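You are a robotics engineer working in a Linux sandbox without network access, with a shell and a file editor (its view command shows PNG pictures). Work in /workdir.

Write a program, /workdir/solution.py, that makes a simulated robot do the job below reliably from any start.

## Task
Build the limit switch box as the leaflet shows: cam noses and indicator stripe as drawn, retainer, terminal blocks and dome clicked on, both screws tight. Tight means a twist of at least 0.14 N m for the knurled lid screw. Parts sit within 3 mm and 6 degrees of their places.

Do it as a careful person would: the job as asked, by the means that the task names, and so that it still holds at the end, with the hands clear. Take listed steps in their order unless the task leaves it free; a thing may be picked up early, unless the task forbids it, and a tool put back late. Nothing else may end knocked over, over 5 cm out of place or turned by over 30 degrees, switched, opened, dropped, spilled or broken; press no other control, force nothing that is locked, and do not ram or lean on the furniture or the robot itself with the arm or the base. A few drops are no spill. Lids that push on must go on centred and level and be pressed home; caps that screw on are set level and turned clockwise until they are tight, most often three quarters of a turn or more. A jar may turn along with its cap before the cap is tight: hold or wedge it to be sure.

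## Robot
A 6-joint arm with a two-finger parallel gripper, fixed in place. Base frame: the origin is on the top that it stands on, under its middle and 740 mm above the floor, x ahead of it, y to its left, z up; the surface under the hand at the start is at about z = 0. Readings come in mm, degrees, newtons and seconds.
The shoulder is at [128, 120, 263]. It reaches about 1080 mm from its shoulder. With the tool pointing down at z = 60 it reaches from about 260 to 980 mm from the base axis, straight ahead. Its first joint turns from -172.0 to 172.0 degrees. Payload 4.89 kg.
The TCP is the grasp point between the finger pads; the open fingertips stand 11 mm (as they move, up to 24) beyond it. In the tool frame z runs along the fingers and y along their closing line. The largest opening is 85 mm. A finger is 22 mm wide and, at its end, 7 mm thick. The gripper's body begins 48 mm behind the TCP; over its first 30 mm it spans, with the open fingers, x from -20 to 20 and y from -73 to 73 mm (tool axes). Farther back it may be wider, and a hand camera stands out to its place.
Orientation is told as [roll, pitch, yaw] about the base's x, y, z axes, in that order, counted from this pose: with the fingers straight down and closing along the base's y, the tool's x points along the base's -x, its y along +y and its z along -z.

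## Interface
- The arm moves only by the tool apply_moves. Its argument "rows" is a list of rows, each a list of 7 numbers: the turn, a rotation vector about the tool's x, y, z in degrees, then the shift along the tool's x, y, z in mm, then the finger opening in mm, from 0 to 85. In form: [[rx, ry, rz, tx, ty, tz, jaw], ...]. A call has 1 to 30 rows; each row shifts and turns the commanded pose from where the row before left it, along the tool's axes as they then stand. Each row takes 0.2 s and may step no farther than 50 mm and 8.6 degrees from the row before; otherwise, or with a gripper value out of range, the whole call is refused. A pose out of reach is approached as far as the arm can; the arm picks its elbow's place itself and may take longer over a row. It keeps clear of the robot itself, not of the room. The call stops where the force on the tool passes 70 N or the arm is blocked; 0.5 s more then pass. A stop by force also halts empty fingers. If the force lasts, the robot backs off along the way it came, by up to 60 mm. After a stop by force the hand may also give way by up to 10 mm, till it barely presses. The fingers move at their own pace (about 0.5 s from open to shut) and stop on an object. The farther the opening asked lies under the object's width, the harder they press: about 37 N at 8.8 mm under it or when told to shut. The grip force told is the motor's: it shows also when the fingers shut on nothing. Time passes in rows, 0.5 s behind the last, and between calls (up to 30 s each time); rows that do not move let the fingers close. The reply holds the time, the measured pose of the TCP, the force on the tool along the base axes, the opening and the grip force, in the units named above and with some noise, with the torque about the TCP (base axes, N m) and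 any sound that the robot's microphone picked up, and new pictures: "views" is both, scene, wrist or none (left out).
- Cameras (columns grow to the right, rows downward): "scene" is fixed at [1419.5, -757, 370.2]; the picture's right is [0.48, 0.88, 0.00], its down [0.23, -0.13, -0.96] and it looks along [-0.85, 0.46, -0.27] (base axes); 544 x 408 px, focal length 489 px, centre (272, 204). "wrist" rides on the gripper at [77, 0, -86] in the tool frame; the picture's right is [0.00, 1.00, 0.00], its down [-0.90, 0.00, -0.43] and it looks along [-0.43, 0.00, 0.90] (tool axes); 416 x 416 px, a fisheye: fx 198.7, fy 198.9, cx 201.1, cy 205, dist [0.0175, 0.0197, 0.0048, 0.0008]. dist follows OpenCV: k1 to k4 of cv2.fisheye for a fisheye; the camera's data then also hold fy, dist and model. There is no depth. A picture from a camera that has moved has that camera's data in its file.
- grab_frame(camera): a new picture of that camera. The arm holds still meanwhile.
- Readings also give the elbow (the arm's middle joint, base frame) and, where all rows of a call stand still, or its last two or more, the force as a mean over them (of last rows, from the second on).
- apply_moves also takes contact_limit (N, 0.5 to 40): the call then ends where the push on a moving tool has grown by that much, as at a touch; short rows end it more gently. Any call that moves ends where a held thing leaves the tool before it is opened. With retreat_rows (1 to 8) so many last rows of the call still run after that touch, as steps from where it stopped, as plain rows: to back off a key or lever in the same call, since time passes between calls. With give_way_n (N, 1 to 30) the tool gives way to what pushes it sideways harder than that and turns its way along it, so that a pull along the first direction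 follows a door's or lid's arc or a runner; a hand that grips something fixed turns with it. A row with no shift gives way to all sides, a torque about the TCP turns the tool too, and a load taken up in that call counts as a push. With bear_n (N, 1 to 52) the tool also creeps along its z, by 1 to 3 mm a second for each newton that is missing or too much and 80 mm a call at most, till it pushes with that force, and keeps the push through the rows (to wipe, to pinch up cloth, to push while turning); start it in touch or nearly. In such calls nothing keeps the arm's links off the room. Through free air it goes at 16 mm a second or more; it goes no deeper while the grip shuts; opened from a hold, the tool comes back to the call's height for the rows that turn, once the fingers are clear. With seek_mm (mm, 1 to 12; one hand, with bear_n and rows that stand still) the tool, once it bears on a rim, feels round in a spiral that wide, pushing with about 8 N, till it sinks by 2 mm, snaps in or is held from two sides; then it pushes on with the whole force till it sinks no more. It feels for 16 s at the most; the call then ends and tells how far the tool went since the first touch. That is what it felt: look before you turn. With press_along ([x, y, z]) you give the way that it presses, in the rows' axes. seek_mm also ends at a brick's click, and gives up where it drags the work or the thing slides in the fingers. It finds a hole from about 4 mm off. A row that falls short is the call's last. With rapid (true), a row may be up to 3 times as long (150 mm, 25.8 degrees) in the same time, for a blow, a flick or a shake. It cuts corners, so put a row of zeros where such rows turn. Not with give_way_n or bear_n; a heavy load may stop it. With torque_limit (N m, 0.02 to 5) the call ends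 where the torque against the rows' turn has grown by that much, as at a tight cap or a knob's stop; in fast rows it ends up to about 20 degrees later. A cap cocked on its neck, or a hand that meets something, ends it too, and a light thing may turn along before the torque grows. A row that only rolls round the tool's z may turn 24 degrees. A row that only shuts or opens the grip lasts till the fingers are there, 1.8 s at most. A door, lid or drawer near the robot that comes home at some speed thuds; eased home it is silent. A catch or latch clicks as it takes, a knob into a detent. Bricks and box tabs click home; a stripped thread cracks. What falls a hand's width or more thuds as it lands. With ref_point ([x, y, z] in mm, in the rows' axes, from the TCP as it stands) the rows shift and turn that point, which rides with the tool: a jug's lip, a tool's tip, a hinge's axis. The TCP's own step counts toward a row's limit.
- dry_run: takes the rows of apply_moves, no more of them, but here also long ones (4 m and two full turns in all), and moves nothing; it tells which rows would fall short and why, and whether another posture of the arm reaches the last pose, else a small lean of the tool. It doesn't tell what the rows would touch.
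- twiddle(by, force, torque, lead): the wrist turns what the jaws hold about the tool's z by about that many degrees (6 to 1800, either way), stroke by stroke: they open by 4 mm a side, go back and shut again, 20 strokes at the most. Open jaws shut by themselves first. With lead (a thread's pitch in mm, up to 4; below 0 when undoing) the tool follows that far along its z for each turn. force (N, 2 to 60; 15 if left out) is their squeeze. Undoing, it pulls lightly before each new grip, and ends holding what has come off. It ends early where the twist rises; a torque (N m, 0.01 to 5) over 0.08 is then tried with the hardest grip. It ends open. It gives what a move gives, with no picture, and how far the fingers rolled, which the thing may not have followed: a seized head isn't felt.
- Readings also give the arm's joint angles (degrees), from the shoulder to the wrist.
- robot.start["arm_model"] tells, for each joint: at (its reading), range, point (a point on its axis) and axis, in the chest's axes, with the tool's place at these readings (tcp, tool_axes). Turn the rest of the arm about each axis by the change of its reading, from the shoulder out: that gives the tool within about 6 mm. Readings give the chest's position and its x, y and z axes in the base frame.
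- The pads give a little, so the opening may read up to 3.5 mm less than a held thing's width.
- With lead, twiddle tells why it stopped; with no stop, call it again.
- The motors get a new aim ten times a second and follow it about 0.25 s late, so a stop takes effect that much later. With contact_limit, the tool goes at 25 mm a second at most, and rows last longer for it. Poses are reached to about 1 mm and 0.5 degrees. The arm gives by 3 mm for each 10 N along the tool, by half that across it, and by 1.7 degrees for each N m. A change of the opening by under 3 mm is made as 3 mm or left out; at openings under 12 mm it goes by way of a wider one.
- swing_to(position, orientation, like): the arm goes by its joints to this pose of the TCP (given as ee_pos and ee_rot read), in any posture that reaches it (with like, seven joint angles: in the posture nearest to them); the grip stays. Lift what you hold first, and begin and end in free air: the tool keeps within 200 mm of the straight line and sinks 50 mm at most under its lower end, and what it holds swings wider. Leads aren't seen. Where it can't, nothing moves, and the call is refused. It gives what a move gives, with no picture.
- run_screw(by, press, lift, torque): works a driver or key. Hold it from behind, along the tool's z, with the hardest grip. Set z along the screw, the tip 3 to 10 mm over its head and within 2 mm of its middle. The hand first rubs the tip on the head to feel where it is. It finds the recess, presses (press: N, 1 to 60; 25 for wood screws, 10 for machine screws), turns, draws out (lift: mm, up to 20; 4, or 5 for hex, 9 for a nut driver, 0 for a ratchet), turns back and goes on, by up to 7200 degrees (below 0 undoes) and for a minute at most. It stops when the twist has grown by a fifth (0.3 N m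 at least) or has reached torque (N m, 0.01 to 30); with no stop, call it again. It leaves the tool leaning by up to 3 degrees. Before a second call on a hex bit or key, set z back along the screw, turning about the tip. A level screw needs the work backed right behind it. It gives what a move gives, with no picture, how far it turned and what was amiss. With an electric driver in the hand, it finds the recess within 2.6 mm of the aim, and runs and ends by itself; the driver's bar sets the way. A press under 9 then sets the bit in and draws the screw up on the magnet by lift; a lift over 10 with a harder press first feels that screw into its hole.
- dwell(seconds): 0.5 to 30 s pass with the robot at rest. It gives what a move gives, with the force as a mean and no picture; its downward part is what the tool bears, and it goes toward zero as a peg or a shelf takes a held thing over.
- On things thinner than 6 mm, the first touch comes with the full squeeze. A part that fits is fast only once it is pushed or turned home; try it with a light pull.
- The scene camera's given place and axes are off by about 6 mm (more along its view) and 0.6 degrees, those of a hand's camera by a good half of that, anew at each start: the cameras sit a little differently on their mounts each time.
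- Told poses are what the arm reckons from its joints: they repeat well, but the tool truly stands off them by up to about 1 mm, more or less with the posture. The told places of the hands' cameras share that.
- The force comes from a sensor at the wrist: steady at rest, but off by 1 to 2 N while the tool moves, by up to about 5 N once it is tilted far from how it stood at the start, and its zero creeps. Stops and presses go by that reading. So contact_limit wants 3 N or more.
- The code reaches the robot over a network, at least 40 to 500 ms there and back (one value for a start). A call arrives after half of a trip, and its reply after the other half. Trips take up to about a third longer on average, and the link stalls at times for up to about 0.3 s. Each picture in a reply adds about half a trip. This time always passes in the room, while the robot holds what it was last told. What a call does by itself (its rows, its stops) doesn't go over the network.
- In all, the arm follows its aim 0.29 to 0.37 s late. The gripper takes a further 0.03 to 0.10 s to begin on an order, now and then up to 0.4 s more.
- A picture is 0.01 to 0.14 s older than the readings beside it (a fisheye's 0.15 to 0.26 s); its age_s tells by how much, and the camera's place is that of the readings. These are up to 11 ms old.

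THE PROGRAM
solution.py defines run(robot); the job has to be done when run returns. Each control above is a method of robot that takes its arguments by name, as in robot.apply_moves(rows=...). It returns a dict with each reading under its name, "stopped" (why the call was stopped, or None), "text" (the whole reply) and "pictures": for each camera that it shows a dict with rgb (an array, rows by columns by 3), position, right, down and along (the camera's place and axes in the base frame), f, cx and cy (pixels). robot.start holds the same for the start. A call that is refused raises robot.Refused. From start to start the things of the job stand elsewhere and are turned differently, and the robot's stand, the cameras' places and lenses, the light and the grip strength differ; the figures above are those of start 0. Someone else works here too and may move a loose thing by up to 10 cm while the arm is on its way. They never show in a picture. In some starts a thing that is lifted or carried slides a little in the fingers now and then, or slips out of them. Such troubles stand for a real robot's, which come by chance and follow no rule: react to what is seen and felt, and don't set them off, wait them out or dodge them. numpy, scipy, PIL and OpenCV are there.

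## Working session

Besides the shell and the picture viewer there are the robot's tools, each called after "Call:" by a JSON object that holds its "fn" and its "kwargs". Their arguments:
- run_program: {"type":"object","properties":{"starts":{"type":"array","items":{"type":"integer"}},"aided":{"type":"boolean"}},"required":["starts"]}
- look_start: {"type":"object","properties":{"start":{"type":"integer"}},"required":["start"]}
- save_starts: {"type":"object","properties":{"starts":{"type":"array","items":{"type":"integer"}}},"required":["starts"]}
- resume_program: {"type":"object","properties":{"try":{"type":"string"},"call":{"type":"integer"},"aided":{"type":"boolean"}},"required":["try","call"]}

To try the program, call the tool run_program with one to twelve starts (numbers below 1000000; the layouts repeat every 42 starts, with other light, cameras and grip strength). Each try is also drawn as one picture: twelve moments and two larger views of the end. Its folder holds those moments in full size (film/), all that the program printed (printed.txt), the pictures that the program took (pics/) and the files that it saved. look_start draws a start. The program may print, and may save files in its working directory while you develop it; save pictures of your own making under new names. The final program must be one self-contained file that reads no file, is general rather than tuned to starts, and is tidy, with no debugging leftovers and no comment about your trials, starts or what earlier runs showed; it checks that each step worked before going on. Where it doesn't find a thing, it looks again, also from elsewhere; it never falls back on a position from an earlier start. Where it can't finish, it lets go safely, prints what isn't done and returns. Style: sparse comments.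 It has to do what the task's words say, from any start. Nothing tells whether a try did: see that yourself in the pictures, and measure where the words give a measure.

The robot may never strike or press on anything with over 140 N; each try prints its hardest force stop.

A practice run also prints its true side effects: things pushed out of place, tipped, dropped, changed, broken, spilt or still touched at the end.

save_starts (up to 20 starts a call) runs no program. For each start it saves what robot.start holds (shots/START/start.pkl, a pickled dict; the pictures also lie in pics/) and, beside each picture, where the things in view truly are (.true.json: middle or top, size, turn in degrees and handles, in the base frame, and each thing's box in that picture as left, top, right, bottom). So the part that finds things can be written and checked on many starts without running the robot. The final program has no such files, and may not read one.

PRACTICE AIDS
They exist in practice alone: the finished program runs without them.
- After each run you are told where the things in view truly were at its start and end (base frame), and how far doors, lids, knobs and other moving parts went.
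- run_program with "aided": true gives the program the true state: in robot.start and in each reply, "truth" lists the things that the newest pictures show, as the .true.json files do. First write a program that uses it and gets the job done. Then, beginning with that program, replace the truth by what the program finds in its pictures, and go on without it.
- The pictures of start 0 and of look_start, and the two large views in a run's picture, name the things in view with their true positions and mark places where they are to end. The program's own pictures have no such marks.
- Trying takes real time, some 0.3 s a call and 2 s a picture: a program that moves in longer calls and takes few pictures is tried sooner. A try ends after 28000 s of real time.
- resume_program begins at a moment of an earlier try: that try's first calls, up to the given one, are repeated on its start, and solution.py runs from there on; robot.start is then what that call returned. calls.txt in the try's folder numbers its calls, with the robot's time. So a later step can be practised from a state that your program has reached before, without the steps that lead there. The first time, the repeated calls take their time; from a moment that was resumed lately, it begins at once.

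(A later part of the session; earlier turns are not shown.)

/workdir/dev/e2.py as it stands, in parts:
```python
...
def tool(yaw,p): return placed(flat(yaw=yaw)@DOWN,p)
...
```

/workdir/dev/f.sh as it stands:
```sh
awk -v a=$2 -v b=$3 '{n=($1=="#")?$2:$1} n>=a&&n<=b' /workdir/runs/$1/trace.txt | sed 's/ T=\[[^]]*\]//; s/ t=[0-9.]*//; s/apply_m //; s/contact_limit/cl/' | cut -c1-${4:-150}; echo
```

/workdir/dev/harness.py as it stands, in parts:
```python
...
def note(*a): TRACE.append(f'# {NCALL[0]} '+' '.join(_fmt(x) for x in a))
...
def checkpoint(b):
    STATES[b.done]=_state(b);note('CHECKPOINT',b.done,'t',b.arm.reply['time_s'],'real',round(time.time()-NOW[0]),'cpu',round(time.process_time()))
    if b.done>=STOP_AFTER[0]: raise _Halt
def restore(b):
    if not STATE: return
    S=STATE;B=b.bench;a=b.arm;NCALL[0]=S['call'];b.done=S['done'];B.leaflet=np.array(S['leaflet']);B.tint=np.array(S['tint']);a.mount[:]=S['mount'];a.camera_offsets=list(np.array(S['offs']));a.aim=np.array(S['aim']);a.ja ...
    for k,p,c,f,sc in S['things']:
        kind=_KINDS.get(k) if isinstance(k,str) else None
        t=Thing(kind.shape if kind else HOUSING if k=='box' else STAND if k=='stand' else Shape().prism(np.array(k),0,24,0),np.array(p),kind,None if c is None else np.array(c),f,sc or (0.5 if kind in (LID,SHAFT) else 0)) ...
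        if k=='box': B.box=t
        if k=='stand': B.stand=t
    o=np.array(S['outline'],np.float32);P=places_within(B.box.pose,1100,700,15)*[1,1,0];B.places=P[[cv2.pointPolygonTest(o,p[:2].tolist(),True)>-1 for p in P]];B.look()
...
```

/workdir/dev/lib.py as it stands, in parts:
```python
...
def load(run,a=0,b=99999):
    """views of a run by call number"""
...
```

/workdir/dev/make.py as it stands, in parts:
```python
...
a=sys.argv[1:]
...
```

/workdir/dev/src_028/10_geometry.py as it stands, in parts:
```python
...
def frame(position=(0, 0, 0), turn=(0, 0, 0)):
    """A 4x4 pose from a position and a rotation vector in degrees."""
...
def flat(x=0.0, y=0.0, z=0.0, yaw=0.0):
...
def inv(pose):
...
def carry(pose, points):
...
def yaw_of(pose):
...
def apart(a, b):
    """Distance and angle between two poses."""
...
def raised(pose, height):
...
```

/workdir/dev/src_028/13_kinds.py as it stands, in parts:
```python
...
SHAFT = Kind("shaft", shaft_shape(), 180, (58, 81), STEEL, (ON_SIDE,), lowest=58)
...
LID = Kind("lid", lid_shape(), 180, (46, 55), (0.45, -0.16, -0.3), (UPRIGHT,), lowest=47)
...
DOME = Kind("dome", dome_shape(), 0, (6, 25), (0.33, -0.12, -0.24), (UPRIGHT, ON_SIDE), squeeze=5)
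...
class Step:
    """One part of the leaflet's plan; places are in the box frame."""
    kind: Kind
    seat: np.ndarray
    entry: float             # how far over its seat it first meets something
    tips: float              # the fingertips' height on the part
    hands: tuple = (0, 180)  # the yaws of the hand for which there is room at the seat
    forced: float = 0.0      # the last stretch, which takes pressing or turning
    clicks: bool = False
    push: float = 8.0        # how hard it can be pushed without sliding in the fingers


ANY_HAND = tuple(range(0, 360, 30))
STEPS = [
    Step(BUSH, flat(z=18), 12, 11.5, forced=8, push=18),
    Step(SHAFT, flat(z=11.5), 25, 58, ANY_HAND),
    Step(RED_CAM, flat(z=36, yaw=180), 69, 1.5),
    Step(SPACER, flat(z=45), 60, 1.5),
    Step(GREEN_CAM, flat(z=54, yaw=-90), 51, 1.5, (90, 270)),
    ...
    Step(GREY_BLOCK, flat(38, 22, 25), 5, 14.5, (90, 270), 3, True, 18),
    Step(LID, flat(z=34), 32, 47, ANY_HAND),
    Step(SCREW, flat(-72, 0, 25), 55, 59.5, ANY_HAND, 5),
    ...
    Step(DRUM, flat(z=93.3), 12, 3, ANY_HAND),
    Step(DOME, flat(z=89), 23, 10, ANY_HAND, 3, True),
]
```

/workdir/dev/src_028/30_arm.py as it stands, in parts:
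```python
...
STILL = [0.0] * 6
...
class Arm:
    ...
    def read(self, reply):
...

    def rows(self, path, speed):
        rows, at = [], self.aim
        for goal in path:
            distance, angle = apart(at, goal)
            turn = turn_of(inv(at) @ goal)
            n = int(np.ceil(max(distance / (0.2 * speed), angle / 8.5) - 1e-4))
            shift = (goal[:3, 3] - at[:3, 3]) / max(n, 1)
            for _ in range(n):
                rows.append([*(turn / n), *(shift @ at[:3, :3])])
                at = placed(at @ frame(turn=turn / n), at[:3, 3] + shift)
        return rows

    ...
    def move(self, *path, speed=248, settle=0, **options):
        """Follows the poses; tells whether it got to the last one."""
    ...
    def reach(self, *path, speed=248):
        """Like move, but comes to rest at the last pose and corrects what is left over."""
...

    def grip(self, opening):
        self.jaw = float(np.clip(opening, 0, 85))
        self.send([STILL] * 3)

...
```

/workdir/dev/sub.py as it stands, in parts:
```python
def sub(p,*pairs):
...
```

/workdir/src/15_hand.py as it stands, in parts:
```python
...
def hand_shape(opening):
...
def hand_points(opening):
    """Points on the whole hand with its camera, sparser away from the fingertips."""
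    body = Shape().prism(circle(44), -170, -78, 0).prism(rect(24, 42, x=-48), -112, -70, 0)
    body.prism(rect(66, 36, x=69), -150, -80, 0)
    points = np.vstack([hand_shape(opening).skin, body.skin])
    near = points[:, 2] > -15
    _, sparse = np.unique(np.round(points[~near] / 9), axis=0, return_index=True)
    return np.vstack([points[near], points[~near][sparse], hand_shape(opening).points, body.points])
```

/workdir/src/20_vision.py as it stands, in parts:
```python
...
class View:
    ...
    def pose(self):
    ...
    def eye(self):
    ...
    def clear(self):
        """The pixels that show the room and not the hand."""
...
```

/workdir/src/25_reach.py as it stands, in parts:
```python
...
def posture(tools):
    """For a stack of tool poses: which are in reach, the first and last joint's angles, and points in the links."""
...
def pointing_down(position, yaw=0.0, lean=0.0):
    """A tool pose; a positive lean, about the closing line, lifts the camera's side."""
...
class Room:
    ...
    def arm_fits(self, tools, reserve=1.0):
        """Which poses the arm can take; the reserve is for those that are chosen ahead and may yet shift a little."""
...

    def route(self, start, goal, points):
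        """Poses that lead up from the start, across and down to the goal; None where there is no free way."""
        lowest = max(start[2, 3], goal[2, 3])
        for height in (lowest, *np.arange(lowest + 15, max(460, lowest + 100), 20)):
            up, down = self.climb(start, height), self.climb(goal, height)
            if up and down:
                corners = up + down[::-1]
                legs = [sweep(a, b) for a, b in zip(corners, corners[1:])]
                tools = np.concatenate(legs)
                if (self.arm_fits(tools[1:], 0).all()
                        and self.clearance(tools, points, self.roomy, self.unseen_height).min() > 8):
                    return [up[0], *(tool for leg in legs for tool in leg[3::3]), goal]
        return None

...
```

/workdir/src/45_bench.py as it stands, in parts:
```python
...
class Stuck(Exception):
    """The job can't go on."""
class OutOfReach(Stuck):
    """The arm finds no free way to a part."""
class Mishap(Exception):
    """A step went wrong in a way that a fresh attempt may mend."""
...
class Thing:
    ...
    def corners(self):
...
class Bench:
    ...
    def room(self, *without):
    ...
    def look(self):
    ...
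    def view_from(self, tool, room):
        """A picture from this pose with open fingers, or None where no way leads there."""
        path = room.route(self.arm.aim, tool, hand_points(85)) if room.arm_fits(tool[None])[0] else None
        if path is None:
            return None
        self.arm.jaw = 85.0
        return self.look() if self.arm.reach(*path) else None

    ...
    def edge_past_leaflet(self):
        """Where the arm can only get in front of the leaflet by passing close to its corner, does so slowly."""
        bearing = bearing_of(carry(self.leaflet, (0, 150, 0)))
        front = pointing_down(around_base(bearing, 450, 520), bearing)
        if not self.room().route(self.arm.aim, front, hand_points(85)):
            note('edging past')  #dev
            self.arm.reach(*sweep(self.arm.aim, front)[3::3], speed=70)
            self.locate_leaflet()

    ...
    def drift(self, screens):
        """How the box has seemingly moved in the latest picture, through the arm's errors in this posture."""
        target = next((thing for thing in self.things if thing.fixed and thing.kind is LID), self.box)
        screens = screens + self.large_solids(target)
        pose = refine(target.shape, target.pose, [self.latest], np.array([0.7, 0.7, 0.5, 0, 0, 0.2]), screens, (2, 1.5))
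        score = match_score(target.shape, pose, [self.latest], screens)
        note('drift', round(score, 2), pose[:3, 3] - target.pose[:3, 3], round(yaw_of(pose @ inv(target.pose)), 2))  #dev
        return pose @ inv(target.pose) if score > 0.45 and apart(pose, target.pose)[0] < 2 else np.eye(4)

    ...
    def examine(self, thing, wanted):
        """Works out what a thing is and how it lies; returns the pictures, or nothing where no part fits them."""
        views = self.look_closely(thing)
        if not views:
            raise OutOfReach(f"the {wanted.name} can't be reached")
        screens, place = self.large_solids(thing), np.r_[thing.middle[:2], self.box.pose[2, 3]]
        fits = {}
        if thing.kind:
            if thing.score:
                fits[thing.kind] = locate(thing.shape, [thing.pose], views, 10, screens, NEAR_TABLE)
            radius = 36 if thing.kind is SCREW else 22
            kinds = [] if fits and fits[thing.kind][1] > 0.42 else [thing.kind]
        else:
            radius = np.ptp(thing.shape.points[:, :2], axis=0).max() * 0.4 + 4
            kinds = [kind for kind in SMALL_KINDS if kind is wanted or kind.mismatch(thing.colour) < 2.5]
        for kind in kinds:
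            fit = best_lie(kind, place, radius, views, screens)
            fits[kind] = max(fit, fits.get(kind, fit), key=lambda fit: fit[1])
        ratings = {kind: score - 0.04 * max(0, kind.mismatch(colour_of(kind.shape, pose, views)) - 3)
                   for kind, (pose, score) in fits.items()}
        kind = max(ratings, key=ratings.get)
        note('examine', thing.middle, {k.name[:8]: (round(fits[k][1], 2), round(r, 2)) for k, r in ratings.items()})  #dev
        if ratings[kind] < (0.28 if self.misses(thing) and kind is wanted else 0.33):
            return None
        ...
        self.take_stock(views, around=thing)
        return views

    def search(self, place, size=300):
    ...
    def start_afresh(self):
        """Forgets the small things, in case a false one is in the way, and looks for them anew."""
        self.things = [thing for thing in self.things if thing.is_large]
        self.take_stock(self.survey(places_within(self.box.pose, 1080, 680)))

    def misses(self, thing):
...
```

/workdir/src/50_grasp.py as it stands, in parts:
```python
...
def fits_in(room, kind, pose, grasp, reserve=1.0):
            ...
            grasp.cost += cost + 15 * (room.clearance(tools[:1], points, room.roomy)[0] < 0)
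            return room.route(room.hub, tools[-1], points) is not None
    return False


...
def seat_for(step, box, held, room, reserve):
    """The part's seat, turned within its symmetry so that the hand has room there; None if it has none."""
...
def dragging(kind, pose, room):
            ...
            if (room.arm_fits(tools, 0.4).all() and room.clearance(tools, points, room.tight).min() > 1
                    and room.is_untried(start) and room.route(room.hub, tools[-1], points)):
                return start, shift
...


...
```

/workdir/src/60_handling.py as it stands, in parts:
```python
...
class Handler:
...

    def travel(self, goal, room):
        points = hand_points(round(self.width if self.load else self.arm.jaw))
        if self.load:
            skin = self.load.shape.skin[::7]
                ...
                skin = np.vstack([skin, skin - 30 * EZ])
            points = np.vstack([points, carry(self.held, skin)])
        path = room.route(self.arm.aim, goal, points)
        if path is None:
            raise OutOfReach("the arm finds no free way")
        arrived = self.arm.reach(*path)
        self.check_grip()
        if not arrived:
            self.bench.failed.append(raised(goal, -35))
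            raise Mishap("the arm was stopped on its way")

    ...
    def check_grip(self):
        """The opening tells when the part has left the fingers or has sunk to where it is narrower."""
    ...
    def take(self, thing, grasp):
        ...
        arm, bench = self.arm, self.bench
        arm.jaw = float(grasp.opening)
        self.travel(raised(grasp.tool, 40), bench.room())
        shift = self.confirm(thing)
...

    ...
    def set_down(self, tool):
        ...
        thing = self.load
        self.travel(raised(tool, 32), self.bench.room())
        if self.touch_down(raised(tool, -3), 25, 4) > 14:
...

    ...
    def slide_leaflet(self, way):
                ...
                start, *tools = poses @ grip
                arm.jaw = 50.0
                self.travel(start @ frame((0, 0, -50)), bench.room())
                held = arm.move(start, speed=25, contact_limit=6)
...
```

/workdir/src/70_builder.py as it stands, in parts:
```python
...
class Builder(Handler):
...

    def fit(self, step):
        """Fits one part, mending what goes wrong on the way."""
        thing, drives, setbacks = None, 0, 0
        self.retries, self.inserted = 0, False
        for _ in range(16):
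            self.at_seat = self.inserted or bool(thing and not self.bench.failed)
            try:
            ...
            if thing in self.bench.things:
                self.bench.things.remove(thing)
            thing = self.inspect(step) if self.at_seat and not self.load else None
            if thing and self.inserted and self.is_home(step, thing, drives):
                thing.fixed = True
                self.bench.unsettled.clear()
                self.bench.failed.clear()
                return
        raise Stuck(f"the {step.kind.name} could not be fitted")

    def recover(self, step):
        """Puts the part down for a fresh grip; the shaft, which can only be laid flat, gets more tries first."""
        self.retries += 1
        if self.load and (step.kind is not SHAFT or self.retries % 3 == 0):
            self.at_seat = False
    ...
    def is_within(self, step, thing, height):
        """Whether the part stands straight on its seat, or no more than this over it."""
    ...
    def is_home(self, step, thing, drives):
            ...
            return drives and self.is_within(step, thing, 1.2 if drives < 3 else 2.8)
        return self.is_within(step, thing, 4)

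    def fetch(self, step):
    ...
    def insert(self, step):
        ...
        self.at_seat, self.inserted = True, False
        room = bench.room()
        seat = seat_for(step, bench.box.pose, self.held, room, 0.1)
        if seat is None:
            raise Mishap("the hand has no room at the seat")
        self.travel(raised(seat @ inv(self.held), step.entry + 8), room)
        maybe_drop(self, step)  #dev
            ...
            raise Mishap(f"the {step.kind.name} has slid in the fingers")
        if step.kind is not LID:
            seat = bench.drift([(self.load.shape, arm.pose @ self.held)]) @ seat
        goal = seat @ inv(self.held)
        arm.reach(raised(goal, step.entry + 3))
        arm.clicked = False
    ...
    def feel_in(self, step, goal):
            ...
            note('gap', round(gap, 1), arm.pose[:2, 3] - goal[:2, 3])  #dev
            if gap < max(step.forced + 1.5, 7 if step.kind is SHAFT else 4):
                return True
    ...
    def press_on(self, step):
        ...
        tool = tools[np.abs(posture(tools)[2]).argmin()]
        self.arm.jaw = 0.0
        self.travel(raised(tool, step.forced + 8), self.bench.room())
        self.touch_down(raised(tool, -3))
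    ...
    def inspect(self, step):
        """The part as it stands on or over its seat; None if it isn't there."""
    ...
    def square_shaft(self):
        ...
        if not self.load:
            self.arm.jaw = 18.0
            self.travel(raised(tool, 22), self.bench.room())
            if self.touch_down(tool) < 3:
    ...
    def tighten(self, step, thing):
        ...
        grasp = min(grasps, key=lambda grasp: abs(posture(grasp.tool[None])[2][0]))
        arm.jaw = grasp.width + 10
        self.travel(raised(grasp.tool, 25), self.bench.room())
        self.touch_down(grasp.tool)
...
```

```bash
cd /workdir && cat > /tmp/a.py <<'E'
import glob,re,numpy as np
for f in sorted(glob.glob('runs/0[23][0-9]_*/trace.txt')):
    if int(f[5:8])<24: continue
    cp=0;L=[];odd=False
    for l in open(f):
        if 'CHECKPOINT' in l: cp=int(l.split()[3])
        n=[float(x) for x in re.findall(r'-?\d+\.?\d*',l)]
        if cp==12 and l[0]=='#' and re.search('gap|press|inspect|MISH',l):
            L.append(l.strip()[2:])
            if ' gap ' in l and n[1]>2 or 'inspect lid' in l and (n[4]>1 or n[1]<.5): odd=True
    if odd: print(f[5:17],' | '.join(L))
E
python3 /tmp/a.py; sh dev/f.sh 033_start249 225 330 170 | grep -E "^#"
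```

```text
025_start60/ 564 MISHAP something lies where a part was to be put down | 569 MISHAP the lid has slid in the fingers | 601 gap 3.3 [-0.8 -0.9] | 604 gap -0.4 [-0.4  0.8] | 605 press 8.0 -0.4 False | 612 inspect lid 0.76 [ 0.2  0.3 -0. ] [ 0.2  0.1 -0.1]
026_start86/ 512 gap 4.3 [0.3 0.9] | 515 gap 3.7 [-0.2 -0.3] | 518 gap 3.5 [-0.7 -0.5] | 521 gap 3.6 [ 5.5 -2.3] | 524 MISHAP the lid does not go in | 545 gap 27.2 [0.8 0.3] | 548 gap -0.8 [ 0.2 -0.8] | 549 press 8.0 -1.0 False | 556 inspect lid 0.75 [ 0.1  0.2 -0.3] [0.5 0.1 0.4]
030_start227 530 MISHAP the lid has left the fingers | 534 inspect lid 0.79 [-1.2  2.   2.8] [-1.5 -1.5  2.4] | 545 gap -0.3 [-0.   0.1] | 546 press 8.0 101.5 False | 553 inspect lid 0.73 [-0.4  0.4 -0.2] [ 0.4  0.2 -0.1]
030_start230 517 MISHAP the lid has left the fingers | 521 inspect lid 0.25 [-2.2 -0.6  1.9] [-0.8  0.8 -0.9] | 641 MISHAP the lid was not found | 744 MISHAP the lid was not found | 921 MISHAP the lid was not found | 1058 MISHAP the lid was not found | 1147 MISHAP the lid was not found
032_start478 512 MISHAP the lid has left the fingers | 516 inspect lid 0.24 [2.3 0.8 4.7] [1.7 0.4 0.2] | 541 gap -0.4 [-0.2  0. ] | 542 press 8.0 100.8 False | 549 inspect lid 0.75 [ 0.2 -0.5 -0.6] [-0.4  0.1  0.1]
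033_start237 626 gap 3.9 [ 0.8 -0.1] | 627 press 8.0 103.4 False | 634 inspect lid 0.67 [-0.6 -0.5  0.2] [ 0.5 -0.1  0. ]
# 226 examine [ 300.  -392.5   12. ] {shaft:(0.16 0.15), insulato:(0.73 0.73), lid scre:(0.18 0.18), dome:(0.14 0.14)}
# 226 found insulator [ 298.6 -391.8    0.1] 140 0 0.73
# 226 fitting 2 0 0 48
# 228 pre 0.8 0.73 [-0.3  0.1  0.2]
# 231 closed 33.9 34.0 44.3
# 232 hold 1 0.77 [-0.4 -0.3  0. ] [ 0.   0.  -0.6]
# 235 hold 1 0.7 [ 0.2 -0.   0. ] [-0.  -0.   0.4]
# 235 hold 29 0.74 [ 0.1 -0.   0. ] [ 0.  -0.4  0.5]
# 235 drift 0.69 [-0.  -0.4  0.3] 0.14
# 237 gap -0.7 [-0.1  0.2]
# 238 press 8.0 70.1 False
# 245 inspect insulator 0.81 [ 0.  -0.7  0.3] [ 0.2 -0.4  0.2]
# 245 CHECKPOINT 7 t 504.2 real 552 cpu 40
# 250 examine [ 197.5 -230.    12. ] {spacer:(0.24 0.24), microswi:(0.51 0.51)}
# 250 found microswitch [ 195.5 -226.8    0.1] -96 0 0.51
# 250 staging 53 32 32 48
# 250 MISHAP the arm finds no free way
# 250 way []
# 276 examine [ 197.5 -228.8   12. ] {microswi:(0.49 0.49)}
# 276 found microswitch [ 195.5 -226.6    0. ] -96 0 0.49
# 276 staging 53 32 32 48
# 276 MISHAP the arm finds no free way
# 276 way []
# 280 leaflet 2 0.67 [ 0.1 -0.2  0.2] 0.0
# 283 leaflet held 2.8 [ 0.6 -0.4 -1.2]
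# 292 leaflet 2 0.67 [-0.8  1.4  0.1] -0.3
# 298 examine [ 195.2 -229.6    5. ] {microswi:(0.52 0.52)}
# 298 found microswitch [ 195.4 -226.7   -0.2] -96 0 0.52
# 298 staging 53 32 32 48
# 298 MISHAP the arm finds no free way
# 298 way [(0, 20, 0), (20, 40, 0)]
# 302 leaflet 2 0.66 [ 0.  -0.3 -0.1] -0.0
# 305 leaflet held 2.8 [ 0.8 -0.6 -1.2]
# 314 leaflet 2 0.68 [0.1 2.5 0.3] -0.2
# 319 examine [ 195.1 -229.7    4.8] {microswi:(0.49 0.49)}
# 319 found microswitch [ 195.2 -226.9   -1.1] -96 0 0.49
# 319 staging 53 32 32 48
# 320 MISHAP the arm was stopped on its way
# 325 examine [ 195.  -229.8    3.9] {microswi:(0.52 0.52)}
# 325 found microswitch [ 195.9 -226.6   -0.7] -96 0 0.52
# 325 staging 62 16 16 51
# 327 pre 0.5 0.52 [-0.3 -0.3 -0.1]
# 330 closed 33.9 36.8 44.4
```

```bash
cd /workdir && cat dev/sub.py dev/make.py && cp -r src dev/src_033 && cat > /tmp/e.py <<'E'
exec(open('dev/sub.py').read())
sub('15_hand','''hand_shape(opening).points, body.points])''','''hand_shape(opening).points, body.points])


# The empty hand at whatever opening.
EMPTY_HAND = np.vstack([hand_points(85), *(points[points[:, 2] > -30] for points in map(hand_points, (0, 30, 60)))])''')
sub('25_reach','''    def route(self, start, goal, points):
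        """Poses that lead up from the start, across and down to the goal; None where there is no free way."""
        lowest''','''    def route(self, start, goal, points=EMPTY_HAND):
        """Poses that lead to the goal, if need be by way of the hub; None where there is no free way."""
        direct = self.hop(start, goal, points)
        if direct or start is self.hub:
            return direct
        onward = self.hop(self.hub, goal, points)
        back = onward and self.hop(start, self.hub, points)
        return back + onward if back else None

    def hop(self, start, goal, points):
        """Up, across and down, with a pause at the corners."""
        lowest''',
'''                    return [up[0], *(tool for leg in legs for tool in leg[3::3]), goal]''',
'''                    return [up[0], up[0], *(tool for leg in legs for tool in leg[3::3]), down[0], goal]''')
sub('30_arm','''    def rows(self, path, speed):
        rows, at = [], self.aim
        for goal in path:
            distance''','''    def rows(self, path, speed):
        """A pose that is given twice makes the hand pause there, so that it doesn't cut the corner."""
        rows, at = [], self.aim
        for before, goal in zip((None, *path), path):
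            rows += [STILL] * 2 * (before is not None and np.allclose(before, goal, atol=0.01))
            distance''',
'''    def grip(self, opening):''','''    def follow(self, route, jaw):
        """The opening changes only at the top of the route's first rise, where the fingers are clear."""
        if jaw != self.jaw and not self.move(route[0]):
            return False
        self.jaw = float(jaw)
        return self.reach(*route)

    def grip(self, opening):''')
sub('45_bench','''        path = room.route(self.arm.aim, tool, hand_points(85)) if room.arm_fits(tool[None])[0] else None
        if path is None:
            return None
        self.arm.jaw = 85.0
        return self.look() if self.arm.reach(*path) else None''','''        route = room.arm_fits(tool[None])[0] and room.route(self.arm.aim, tool)
        return self.look() if route and self.arm.follow(route, 85) else None''',
'''self.room().route(self.arm.aim, front, hand_points(85))''','''self.room().route(self.arm.aim, front)''',
'''        """How the box has seemingly moved in the latest picture, through the arm's errors in this posture."""''',
'''        """How the box has seemingly moved in the latest picture through the arm's errors; None if it isn't plain."""''',
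'''if score > 0.45 and apart(pose, target.pose)[0] < 2 else np.eye(4)''','''if score > 0.43 and apart(pose, target.pose)[0] < 2 else None''',
'''fits[thing.kind][1] > 0.42''','''fits[thing.kind][1] > 0.55''',
'''        self.things = [thing for thing in self.things if thing.is_large]
''','''        self.things = [thing for thing in self.things if thing.is_large]
        self.failed.clear()
''')
sub('50_grasp','''room.route(room.hub, tools[-1], points) is not None''','''room.route(room.hub, tools[-1]) is not None''',
'''room.route(room.hub, tools[-1], points)):''','''room.route(room.hub, tools[-1])):''')
sub('60_handling','''    def travel(self, goal, room):
        points = hand_points(round(self.width if self.load else self.arm.jaw))
        if self.load:''','''    def travel(self, goal, jaw=None):
        """Takes the hand to the goal: with its load, or empty and with the fingers set to this opening."""
        points = EMPTY_HAND
        if self.load:''',
'''            points = np.vstack([points, carry(self.held, skin)])
        path = room.route(self.arm.aim, goal, points)
        if path is None:
            raise OutOfReach("the arm finds no free way")
        arrived = self.arm.reach(*path)
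        self.check_grip()
        if not arrived:
            self.bench.failed.append(raised(goal, -35))
            raise Mishap("the arm was stopped on its way")''','''            points, jaw = np.vstack([hand_points(round(self.width)), carry(self.held, skin)]), self.arm.jaw
        route = self.bench.room().route(self.arm.aim, goal, points)
        arrived = route and self.arm.follow(route, jaw)
        self.check_grip()
        if not arrived:
            self.bench.failed.append(raised(goal, -35))
            raise Mishap("the arm was stopped on its way") if route else OutOfReach("the arm finds no free way")''',
'''        arm.jaw = float(grasp.opening)
        self.travel(raised(grasp.tool, 40), bench.room())''','''        self.travel(raised(grasp.tool, 40), grasp.opening)''',
'''self.travel(raised(tool, 32), self.bench.room())''','''self.travel(raised(tool, 32))''',
'''        arm.jaw = 0.0
        self.travel(raised(start, 40), bench.room())''','''        self.travel(raised(start, 40), 0)''',
'''                arm.jaw = 50.0
                self.travel(start @ frame((0, 0, -50)), bench.room())''','''                self.travel(start @ frame((0, 0, -50)), 50)''')
sub('13_kinds','''    push: float = 8.0        # how hard it can be pushed without sliding in the fingers
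''','''    push: float = 8.0        # how hard it can be pushed without sliding in the fingers
    slack: float = 4.0       # how far over its seat it may seem to be when it is down
''','''25, 58, ANY_HAND),''','''25, 58, ANY_HAND, slack=7),''','''32, 47, ANY_HAND),''','''32, 47, ANY_HAND, slack=1.8),''',
'''    Step(DOME, flat(z=89), 23, 10, ANY_HAND, 3, True),
]''','''    Step(DOME, flat(z=89), 23, 10, ANY_HAND, 3, True),
]
LID_STEP, FIRST_SCREW = STEPS[12:14]''')
sub('70_builder','''    def fit(self, step):
        """Fits one part, mending what goes wrong on the way."""
        thing, drives, setbacks = None, 0, 0
        self.retries, self.inserted = 0, False
        for _ in range(16):
            self.at_seat''','''    def fit(self, step, in_place=False):
        """Fits one part, mending what goes wrong on the way."""
        drives = setbacks = self.retries = 0
        self.at_seat = self.inserted = in_place
        for _ in range(17):
            thing = self.inspect(step) if self.at_seat and not self.load else None
            if thing and self.inserted and self.is_home(step, thing, drives):
                thing.fixed = True
                self.bench.unsettled.clear()
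                self.bench.failed.clear()
                return
            if step is FIRST_SCREW and self.retries and not (thing or self.load):
                self.reseat_lid()
            self.at_seat''',
'''                self.bench.things.remove(thing)
            thing = self.inspect(step) if self.at_seat and not self.load else None
            if thing and self.inserted and self.is_home(step, thing, drives):
                thing.fixed = True
                self.bench.unsettled.clear()
                self.bench.failed.clear()
                return
        raise Stuck(f"the {step.kind.name} could not be fitted")
''','''                self.bench.things.remove(thing)
        raise Stuck(f"the {step.kind.name} could not be fitted")

    def reseat_lid(self):
        """Until a screw holds it, the lid may get knocked onto the housing's rim."""
        bench = self.bench
        memory = self.retries, bench.unsettled, bench.failed
        bench.things = [thing for thing in bench.things if thing.kind is not LID]
        bench.unsettled, bench.failed = [], []
        self.fit(LID_STEP, in_place=True)
        self.retries, bench.unsettled, bench.failed = memory
        self.inserted = False
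''',
'''        return self.is_within(step, thing, 4)
''','''        return self.is_within(step, thing, min(step.slack, 4))
''',
'''        room = bench.room()
        seat = seat_for(step, bench.box.pose, self.held, room, 0.1)''','''        seat = seat_for(step, bench.box.pose, self.held, bench.room(), 0.1)''',
'''step.entry + 8), room)''','''step.entry + 8))''',
'''        if step.kind is not LID:
            seat = bench.drift([(self.load.shape, arm.pose @ self.held)]) @ seat
        goal = seat @ inv(self.held)
''','''        drift = None if step.kind is LID else bench.drift([(self.load.shape, arm.pose @ self.held)])
        if drift is None and step is FIRST_SCREW and self.retries < 2:
            raise Mishap("the lid may have been knocked")
        goal = (seat if drift is None else drift @ seat) @ inv(self.held)
''',
'''max(step.forced + 1.5, 7 if step.kind is SHAFT else 4)''','''max(step.forced + 1.5, step.slack)''',
'''        self.arm.jaw = 0.0
        self.travel(raised(tool, step.forced + 8), self.bench.room())''','''        self.travel(raised(tool, step.forced + 8), 0)''',
'''            self.arm.jaw = 18.0
            self.travel(raised(tool, 22), self.bench.room())''','''            self.travel(raised(tool, 22), 18)''',
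'''        arm.jaw = grasp.width + 10
        self.travel(raised(grasp.tool, 25), self.bench.room())''','''        self.travel(raised(grasp.tool, 25), grasp.width + 10)''')
E
python3 /tmp/e.py; grep -n "route(\|travel(" src/*.py dev/t_plan.py; cat src/55_leaflet.py
```

```text
def sub(p,*pairs):
    p='/workdir/src/'+p.removesuffix('.py')+'.py';s=open(p).read()
    for a,b in zip(pairs[::2],pairs[1::2]):
        assert s.count(a)==1,(p,a,s.count(a));s=s.replace(a,b)
    open(p,'w').write(s)
def between(p,a,b,new):
    p='/workdir/src/'+p.removesuffix('.py')+'.py';s=open(p).read();i=s.index(a);j=s.index(b,i) if b else len(s);open(p,'w').write(s[:i]+new+s[j:])
"""make.py final | dev [stop] | resume RUN DONE [stop]"""
import sys,glob,pickle,re
src=''.join(open(f).read() for f in sorted(glob.glob('/workdir/src/*.py')))
a=sys.argv[1:]
if a[0]=='final':
    src=''.join(l for l in src.splitlines(True) if not l.rstrip().endswith('#dev'))
else:
    src+=open('/workdir/dev/harness.py').read();rest=a[1:]
    if a[0]=='resume':
        S=pickle.load(open(f'/workdir/runs/{a[1]}/log.pkl','rb'))['states'][int(a[2])];src+=f'STATE={S!r}\n';print('resume at call',S['call']);rest=a[3:]
    if rest: src+=f'STOP_AFTER[0]={rest[0]}\n'
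import os
if a[0]!='final' and os.environ.get('DROPS'): src+=f"DROPS={os.environ['DROPS']}\n"
if a[0]!='final' and os.environ.get('SKEW'): src+=f"SKEW={os.environ['SKEW']}\n"
compile(src,'solution.py','exec');open('/workdir/solution.py','w').write(src)
src/25_reach.py:131:    def route(self, start, goal, points=EMPTY_HAND):
src/45_bench.py:87:        route = room.arm_fits(tool[None])[0] and room.route(self.arm.aim, tool)
src/45_bench.py:123:        if not self.room().route(self.arm.aim, front):
src/50_grasp.py:133:            return room.route(room.hub, tools[-1]) is not None
src/50_grasp.py:224:                    and room.is_untried(start) and room.route(room.hub, tools[-1])):
src/60_handling.py:14:    def travel(self, goal, jaw=None):
src/60_handling.py:22:        route = self.bench.room().route(self.arm.aim, goal, points)
src/60_handling.py:73:        self.travel(raised(grasp.tool, 40), grasp.opening)
src/60_handling.py:138:        self.travel(raised(tool, 32))
src/60_handling.py:174:        self.travel(raised(start, 40), 0)
src/60_handling.py:191:                self.travel(start @ frame((0, 0, -50)), 50)
src/70_builder.py:184:        self.travel(raised(seat @ inv(self.held), step.entry + 8))
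src/70_builder.py:245:        self.travel(raised(tool, step.forced + 8), 0)
src/70_builder.py:288:            self.travel(raised(tool, 22), 18)
src/70_builder.py:299:        self.travel(raised(grasp.tool, 25), grasp.width + 10)
dev/t_plan.py:38:            if room.route(raised(pointing_down(b.box.pose[:3,3]),200),raised(h.tool,40),hand_points(h.opening)) is None: out.append(f'NOWAY {th.kind.name} {rho}')
dev/t_plan.py:41:                if room.route(raised(g.tool,40),raised(end,step.entry+8),hand_points(g.opening)) is None: out.append(f'NOROUTE {th.kind.name}')
dev/t_plan.py:46:            sp=next((t for t in itertools.chain((t for t in T if suits(t@h.held)),T) if room.route(raised(h.tool,30),raised(t,32),hand_points(h.opening)) is not None),None)


# ---------------------------------------------------------------- making way for the arm

LEAFLET_GRIP = BOARD @ frame((0, BOARD_SIZE[1] - 3, -2.5), (90, 0, 0))
LEAFLET_STEPS = sorted(itertools.product((20, 0, -20), (0, 20, -20), (0, 5, -5)), key=np.count_nonzero)


def slid(home, along, back, yaw):
    """The leaflet's pose after sliding along the table's edge, back toward it, and about its near rear corner."""
    return home @ flat(along - 210, back + 190, 0, yaw) @ flat(210, -190)


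def foot_gap(leaflet, points):
    """How far the nearest of these points is from the ground that the leaflet covers."""
    return (np.abs(carry(inv(leaflet), points)[:, :2] - (0, 95)) - (210, 95)).max(1).min()


def upper_arm_places(target, leans=(-30, -15, 0, 15, 30, 45)):
    """Where the upper arm would be for the many ways in which the hand can come to a target."""
    options = itertools.product(range(0, 360, 30), leans)
    in_reach, _, _, links = posture(np.array([pointing_down(target, yaw, lean) for yaw, lean in options]))
    return links[in_reach, :17]


def leaflet_way(home, offset, box, things, margin):
    """Offsets that take the leaflet to where the arm can get at all things; none if it is best left where it is."""
    leaflet = slid(home, *offset)
    # An unknown spot that touches the leaflet is its shadow, and one behind it lies off the table.
    things = [thing for thing in things if thing.fixed or thing.kind
              or foot_gap(leaflet, thing.corners) > 10 and carry(inv(leaflet), thing.middle)[1] < 230]
    targets = [thing.middle * [1, 1, 0] + 30 * EZ for thing in things] + [around_base(-80, 500, 300)]
    arms = [links for links in map(upper_arm_places, targets) if len(links)]
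    arms += [upper_arm_places(seat, [0]) for seat in carry(box, [(-60, 0, 70), (0, 0, 40), (60, 0, 50)])]
    obstacles = [thing.corners for thing in things] + [ROBOT_BODY.skin[::40]]

    def gaps(offset):
        leaflet = slid(home, *offset)
        return np.array([foot_gap(leaflet, points) for points in obstacles])

    def hindrance(offset):
        shares = [(board_gap(slid(home, *offset), links) > LINK_RADII[:17] + margin).all(1).mean() for links in arms]
        return np.maximum(0.6 - np.array(shares), 0).sum()

    def cost(offset):
        _, back, yaw = offset
        crowding = np.maximum(np.minimum(before, 50) - gaps(offset), 0).sum()
        corner = np.linalg.norm((carry(slid(home, *offset) @ BOARD, (-210, 305, 0)) - SHOULDER)[:2])
        return 400 * hindrance(offset) + crowding + 0.5 * back + 2.5 * yaw + 0.3 * abs(corner - 340)

    def free(start, goal):
        # The table ends close behind the leaflet, along the box's length.
        retreat = np.diff([carry(inv(box) @ pose, (0, 90, 0))[1] for pose in (home, slid(home, *goal))])
        return (min(goal) >= 0 and np.less_equal(goal, (260, 40, 20)).all() and retreat < 58
                and all((gaps(at) > np.minimum(before, 14) - 4).all() for at in np.linspace(start, goal, 4)[1:]))

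    now, before = hindrance(offset), gaps(offset)
    if now < 0.25:
        return []
    ways, reached = {offset: []}, [offset]
    for start in reached:
        for goal in (tuple(np.add(start, step).tolist()) for step in LEAFLET_STEPS):
            if goal not in ways and free(start, goal):
                ways[goal] = ways[start] + [goal]
                reached.append(goal)
    return next((ways[goal] for goal in sorted(ways, key=cost) if hindrance(goal) < now - 0.2), [])
```

```bash
cd /workdir && cat > /tmp/e.py <<'E'
s=open('dev/harness.py').read()
s=s.replace('''    if b.done>=STOP_AFTER[0]: raise _Halt
''','''    if b.done>=STOP_AFTER[0]: raise _Halt
    if KNOCK and b.done==13:
        r=np.random.default_rng(zlib.crc32(b.arm.pose.round().tobytes()))
        if r.random()<KNOCK:
            box=b.bench.box.pose;x=r.uniform(-55,55);sg=r.choice([-1,1]);d=r.uniform(3,9)
            T=min((pointing_down(carry(box,(x,sg*62,74+24)),yaw_of(box)+y) for y in (90,-90)),key=lambda t:abs(posture(t[None])[2][0]))
            b.travel(raised(T,30),0);b.arm.reach(T,speed=50);b.arm.move(frame(box[:3,1]*-sg*(7+d))@T,speed=60);note('FORCED knock',round(x),sg,round(d),b.arm.force);b.arm.reach(T,raised(T,40))
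KNOCK=None
''')
open('dev/harness.py','w').write(s)
s=open('dev/make.py').read()
s=s.replace("compile(src","if a[0]!='final' and os.environ.get('KNOCK'): src+=f\"KNOCK={os.environ['KNOCK']}\\n\"\ncompile(src")
open('dev/make.py','w').write(s)
E
python3 /tmp/e.py; sed -i 's/,hand_points(h.opening)) is None: out.append(f.NOWAY/) is None: out.append(f\x27NOWAY/' dev/t_plan.py; time python3 dev/t_plan.py 31 $(seq 0 41) 2>&1 | tail -20; KNOCK=0.6 python3 dev/make.py dev; cat dev/brief.sh
```

```text
#!/bin/bash
# brief.sh RUN [from to]: only the unusual
awk -v a=${2:-0} -v b=${3:-99999} '{n=($1=="#")?$2:$1} n>=a&&n<=b' /workdir/runs/$1/trace.txt | python3 -c "
import sys,re
for l in sys.stdin:
    l=l.rstrip();w=l.split();show=False
    if l.startswith('#'):
        t=w[2];num=lambda s:[float(x) for x in re.findall(r'-?\d+\.?\d*',s)]
        if t in('MISHAP','drag','TROUBLE','edging','FORCED'): show=True
        elif t=='found': show=float(w[-1])<.45
        elif t=='pre': show=float(w[3])<.4 or max(map(abs,num(l[l.index('['):])))>1.3
        elif t=='hold': v=num(l[l.index('['):]);show=w[3]=='1' and (float(w[4])<.2 or max(map(abs,v[:3]))>1.3 or max(map(abs,v[3:]))>3)
        elif t=='dab': show=w[3]!='(0' or float(w[-1])>=4
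        elif t=='gap': show=float(w[3])>34
        elif t=='inspect': v=num(l[l.index('inspect'):]);show=v[0]<.42 or max(map(abs,v[1:3]))>1.4 or v[3]>5.2
        elif t=='drift': show=float(w[3])<.45
        elif t=='examine': show=max(float(x) for x in re.findall(r' (-?\d\.\d+)\)',l))<.42
    else: show=bool(re.search('leant|thud|crack|out of reach|passed its|REFUSED|stops so|left the|blocked|Error|line ',l));l=re.sub(r' (T|g|r)=(\[[^]]*\]|\S+)','',l)
    if show: print(l[:${W:-190}])
"
real	1m29.493s
user	1m29.335s
sys	0m0.276s
```

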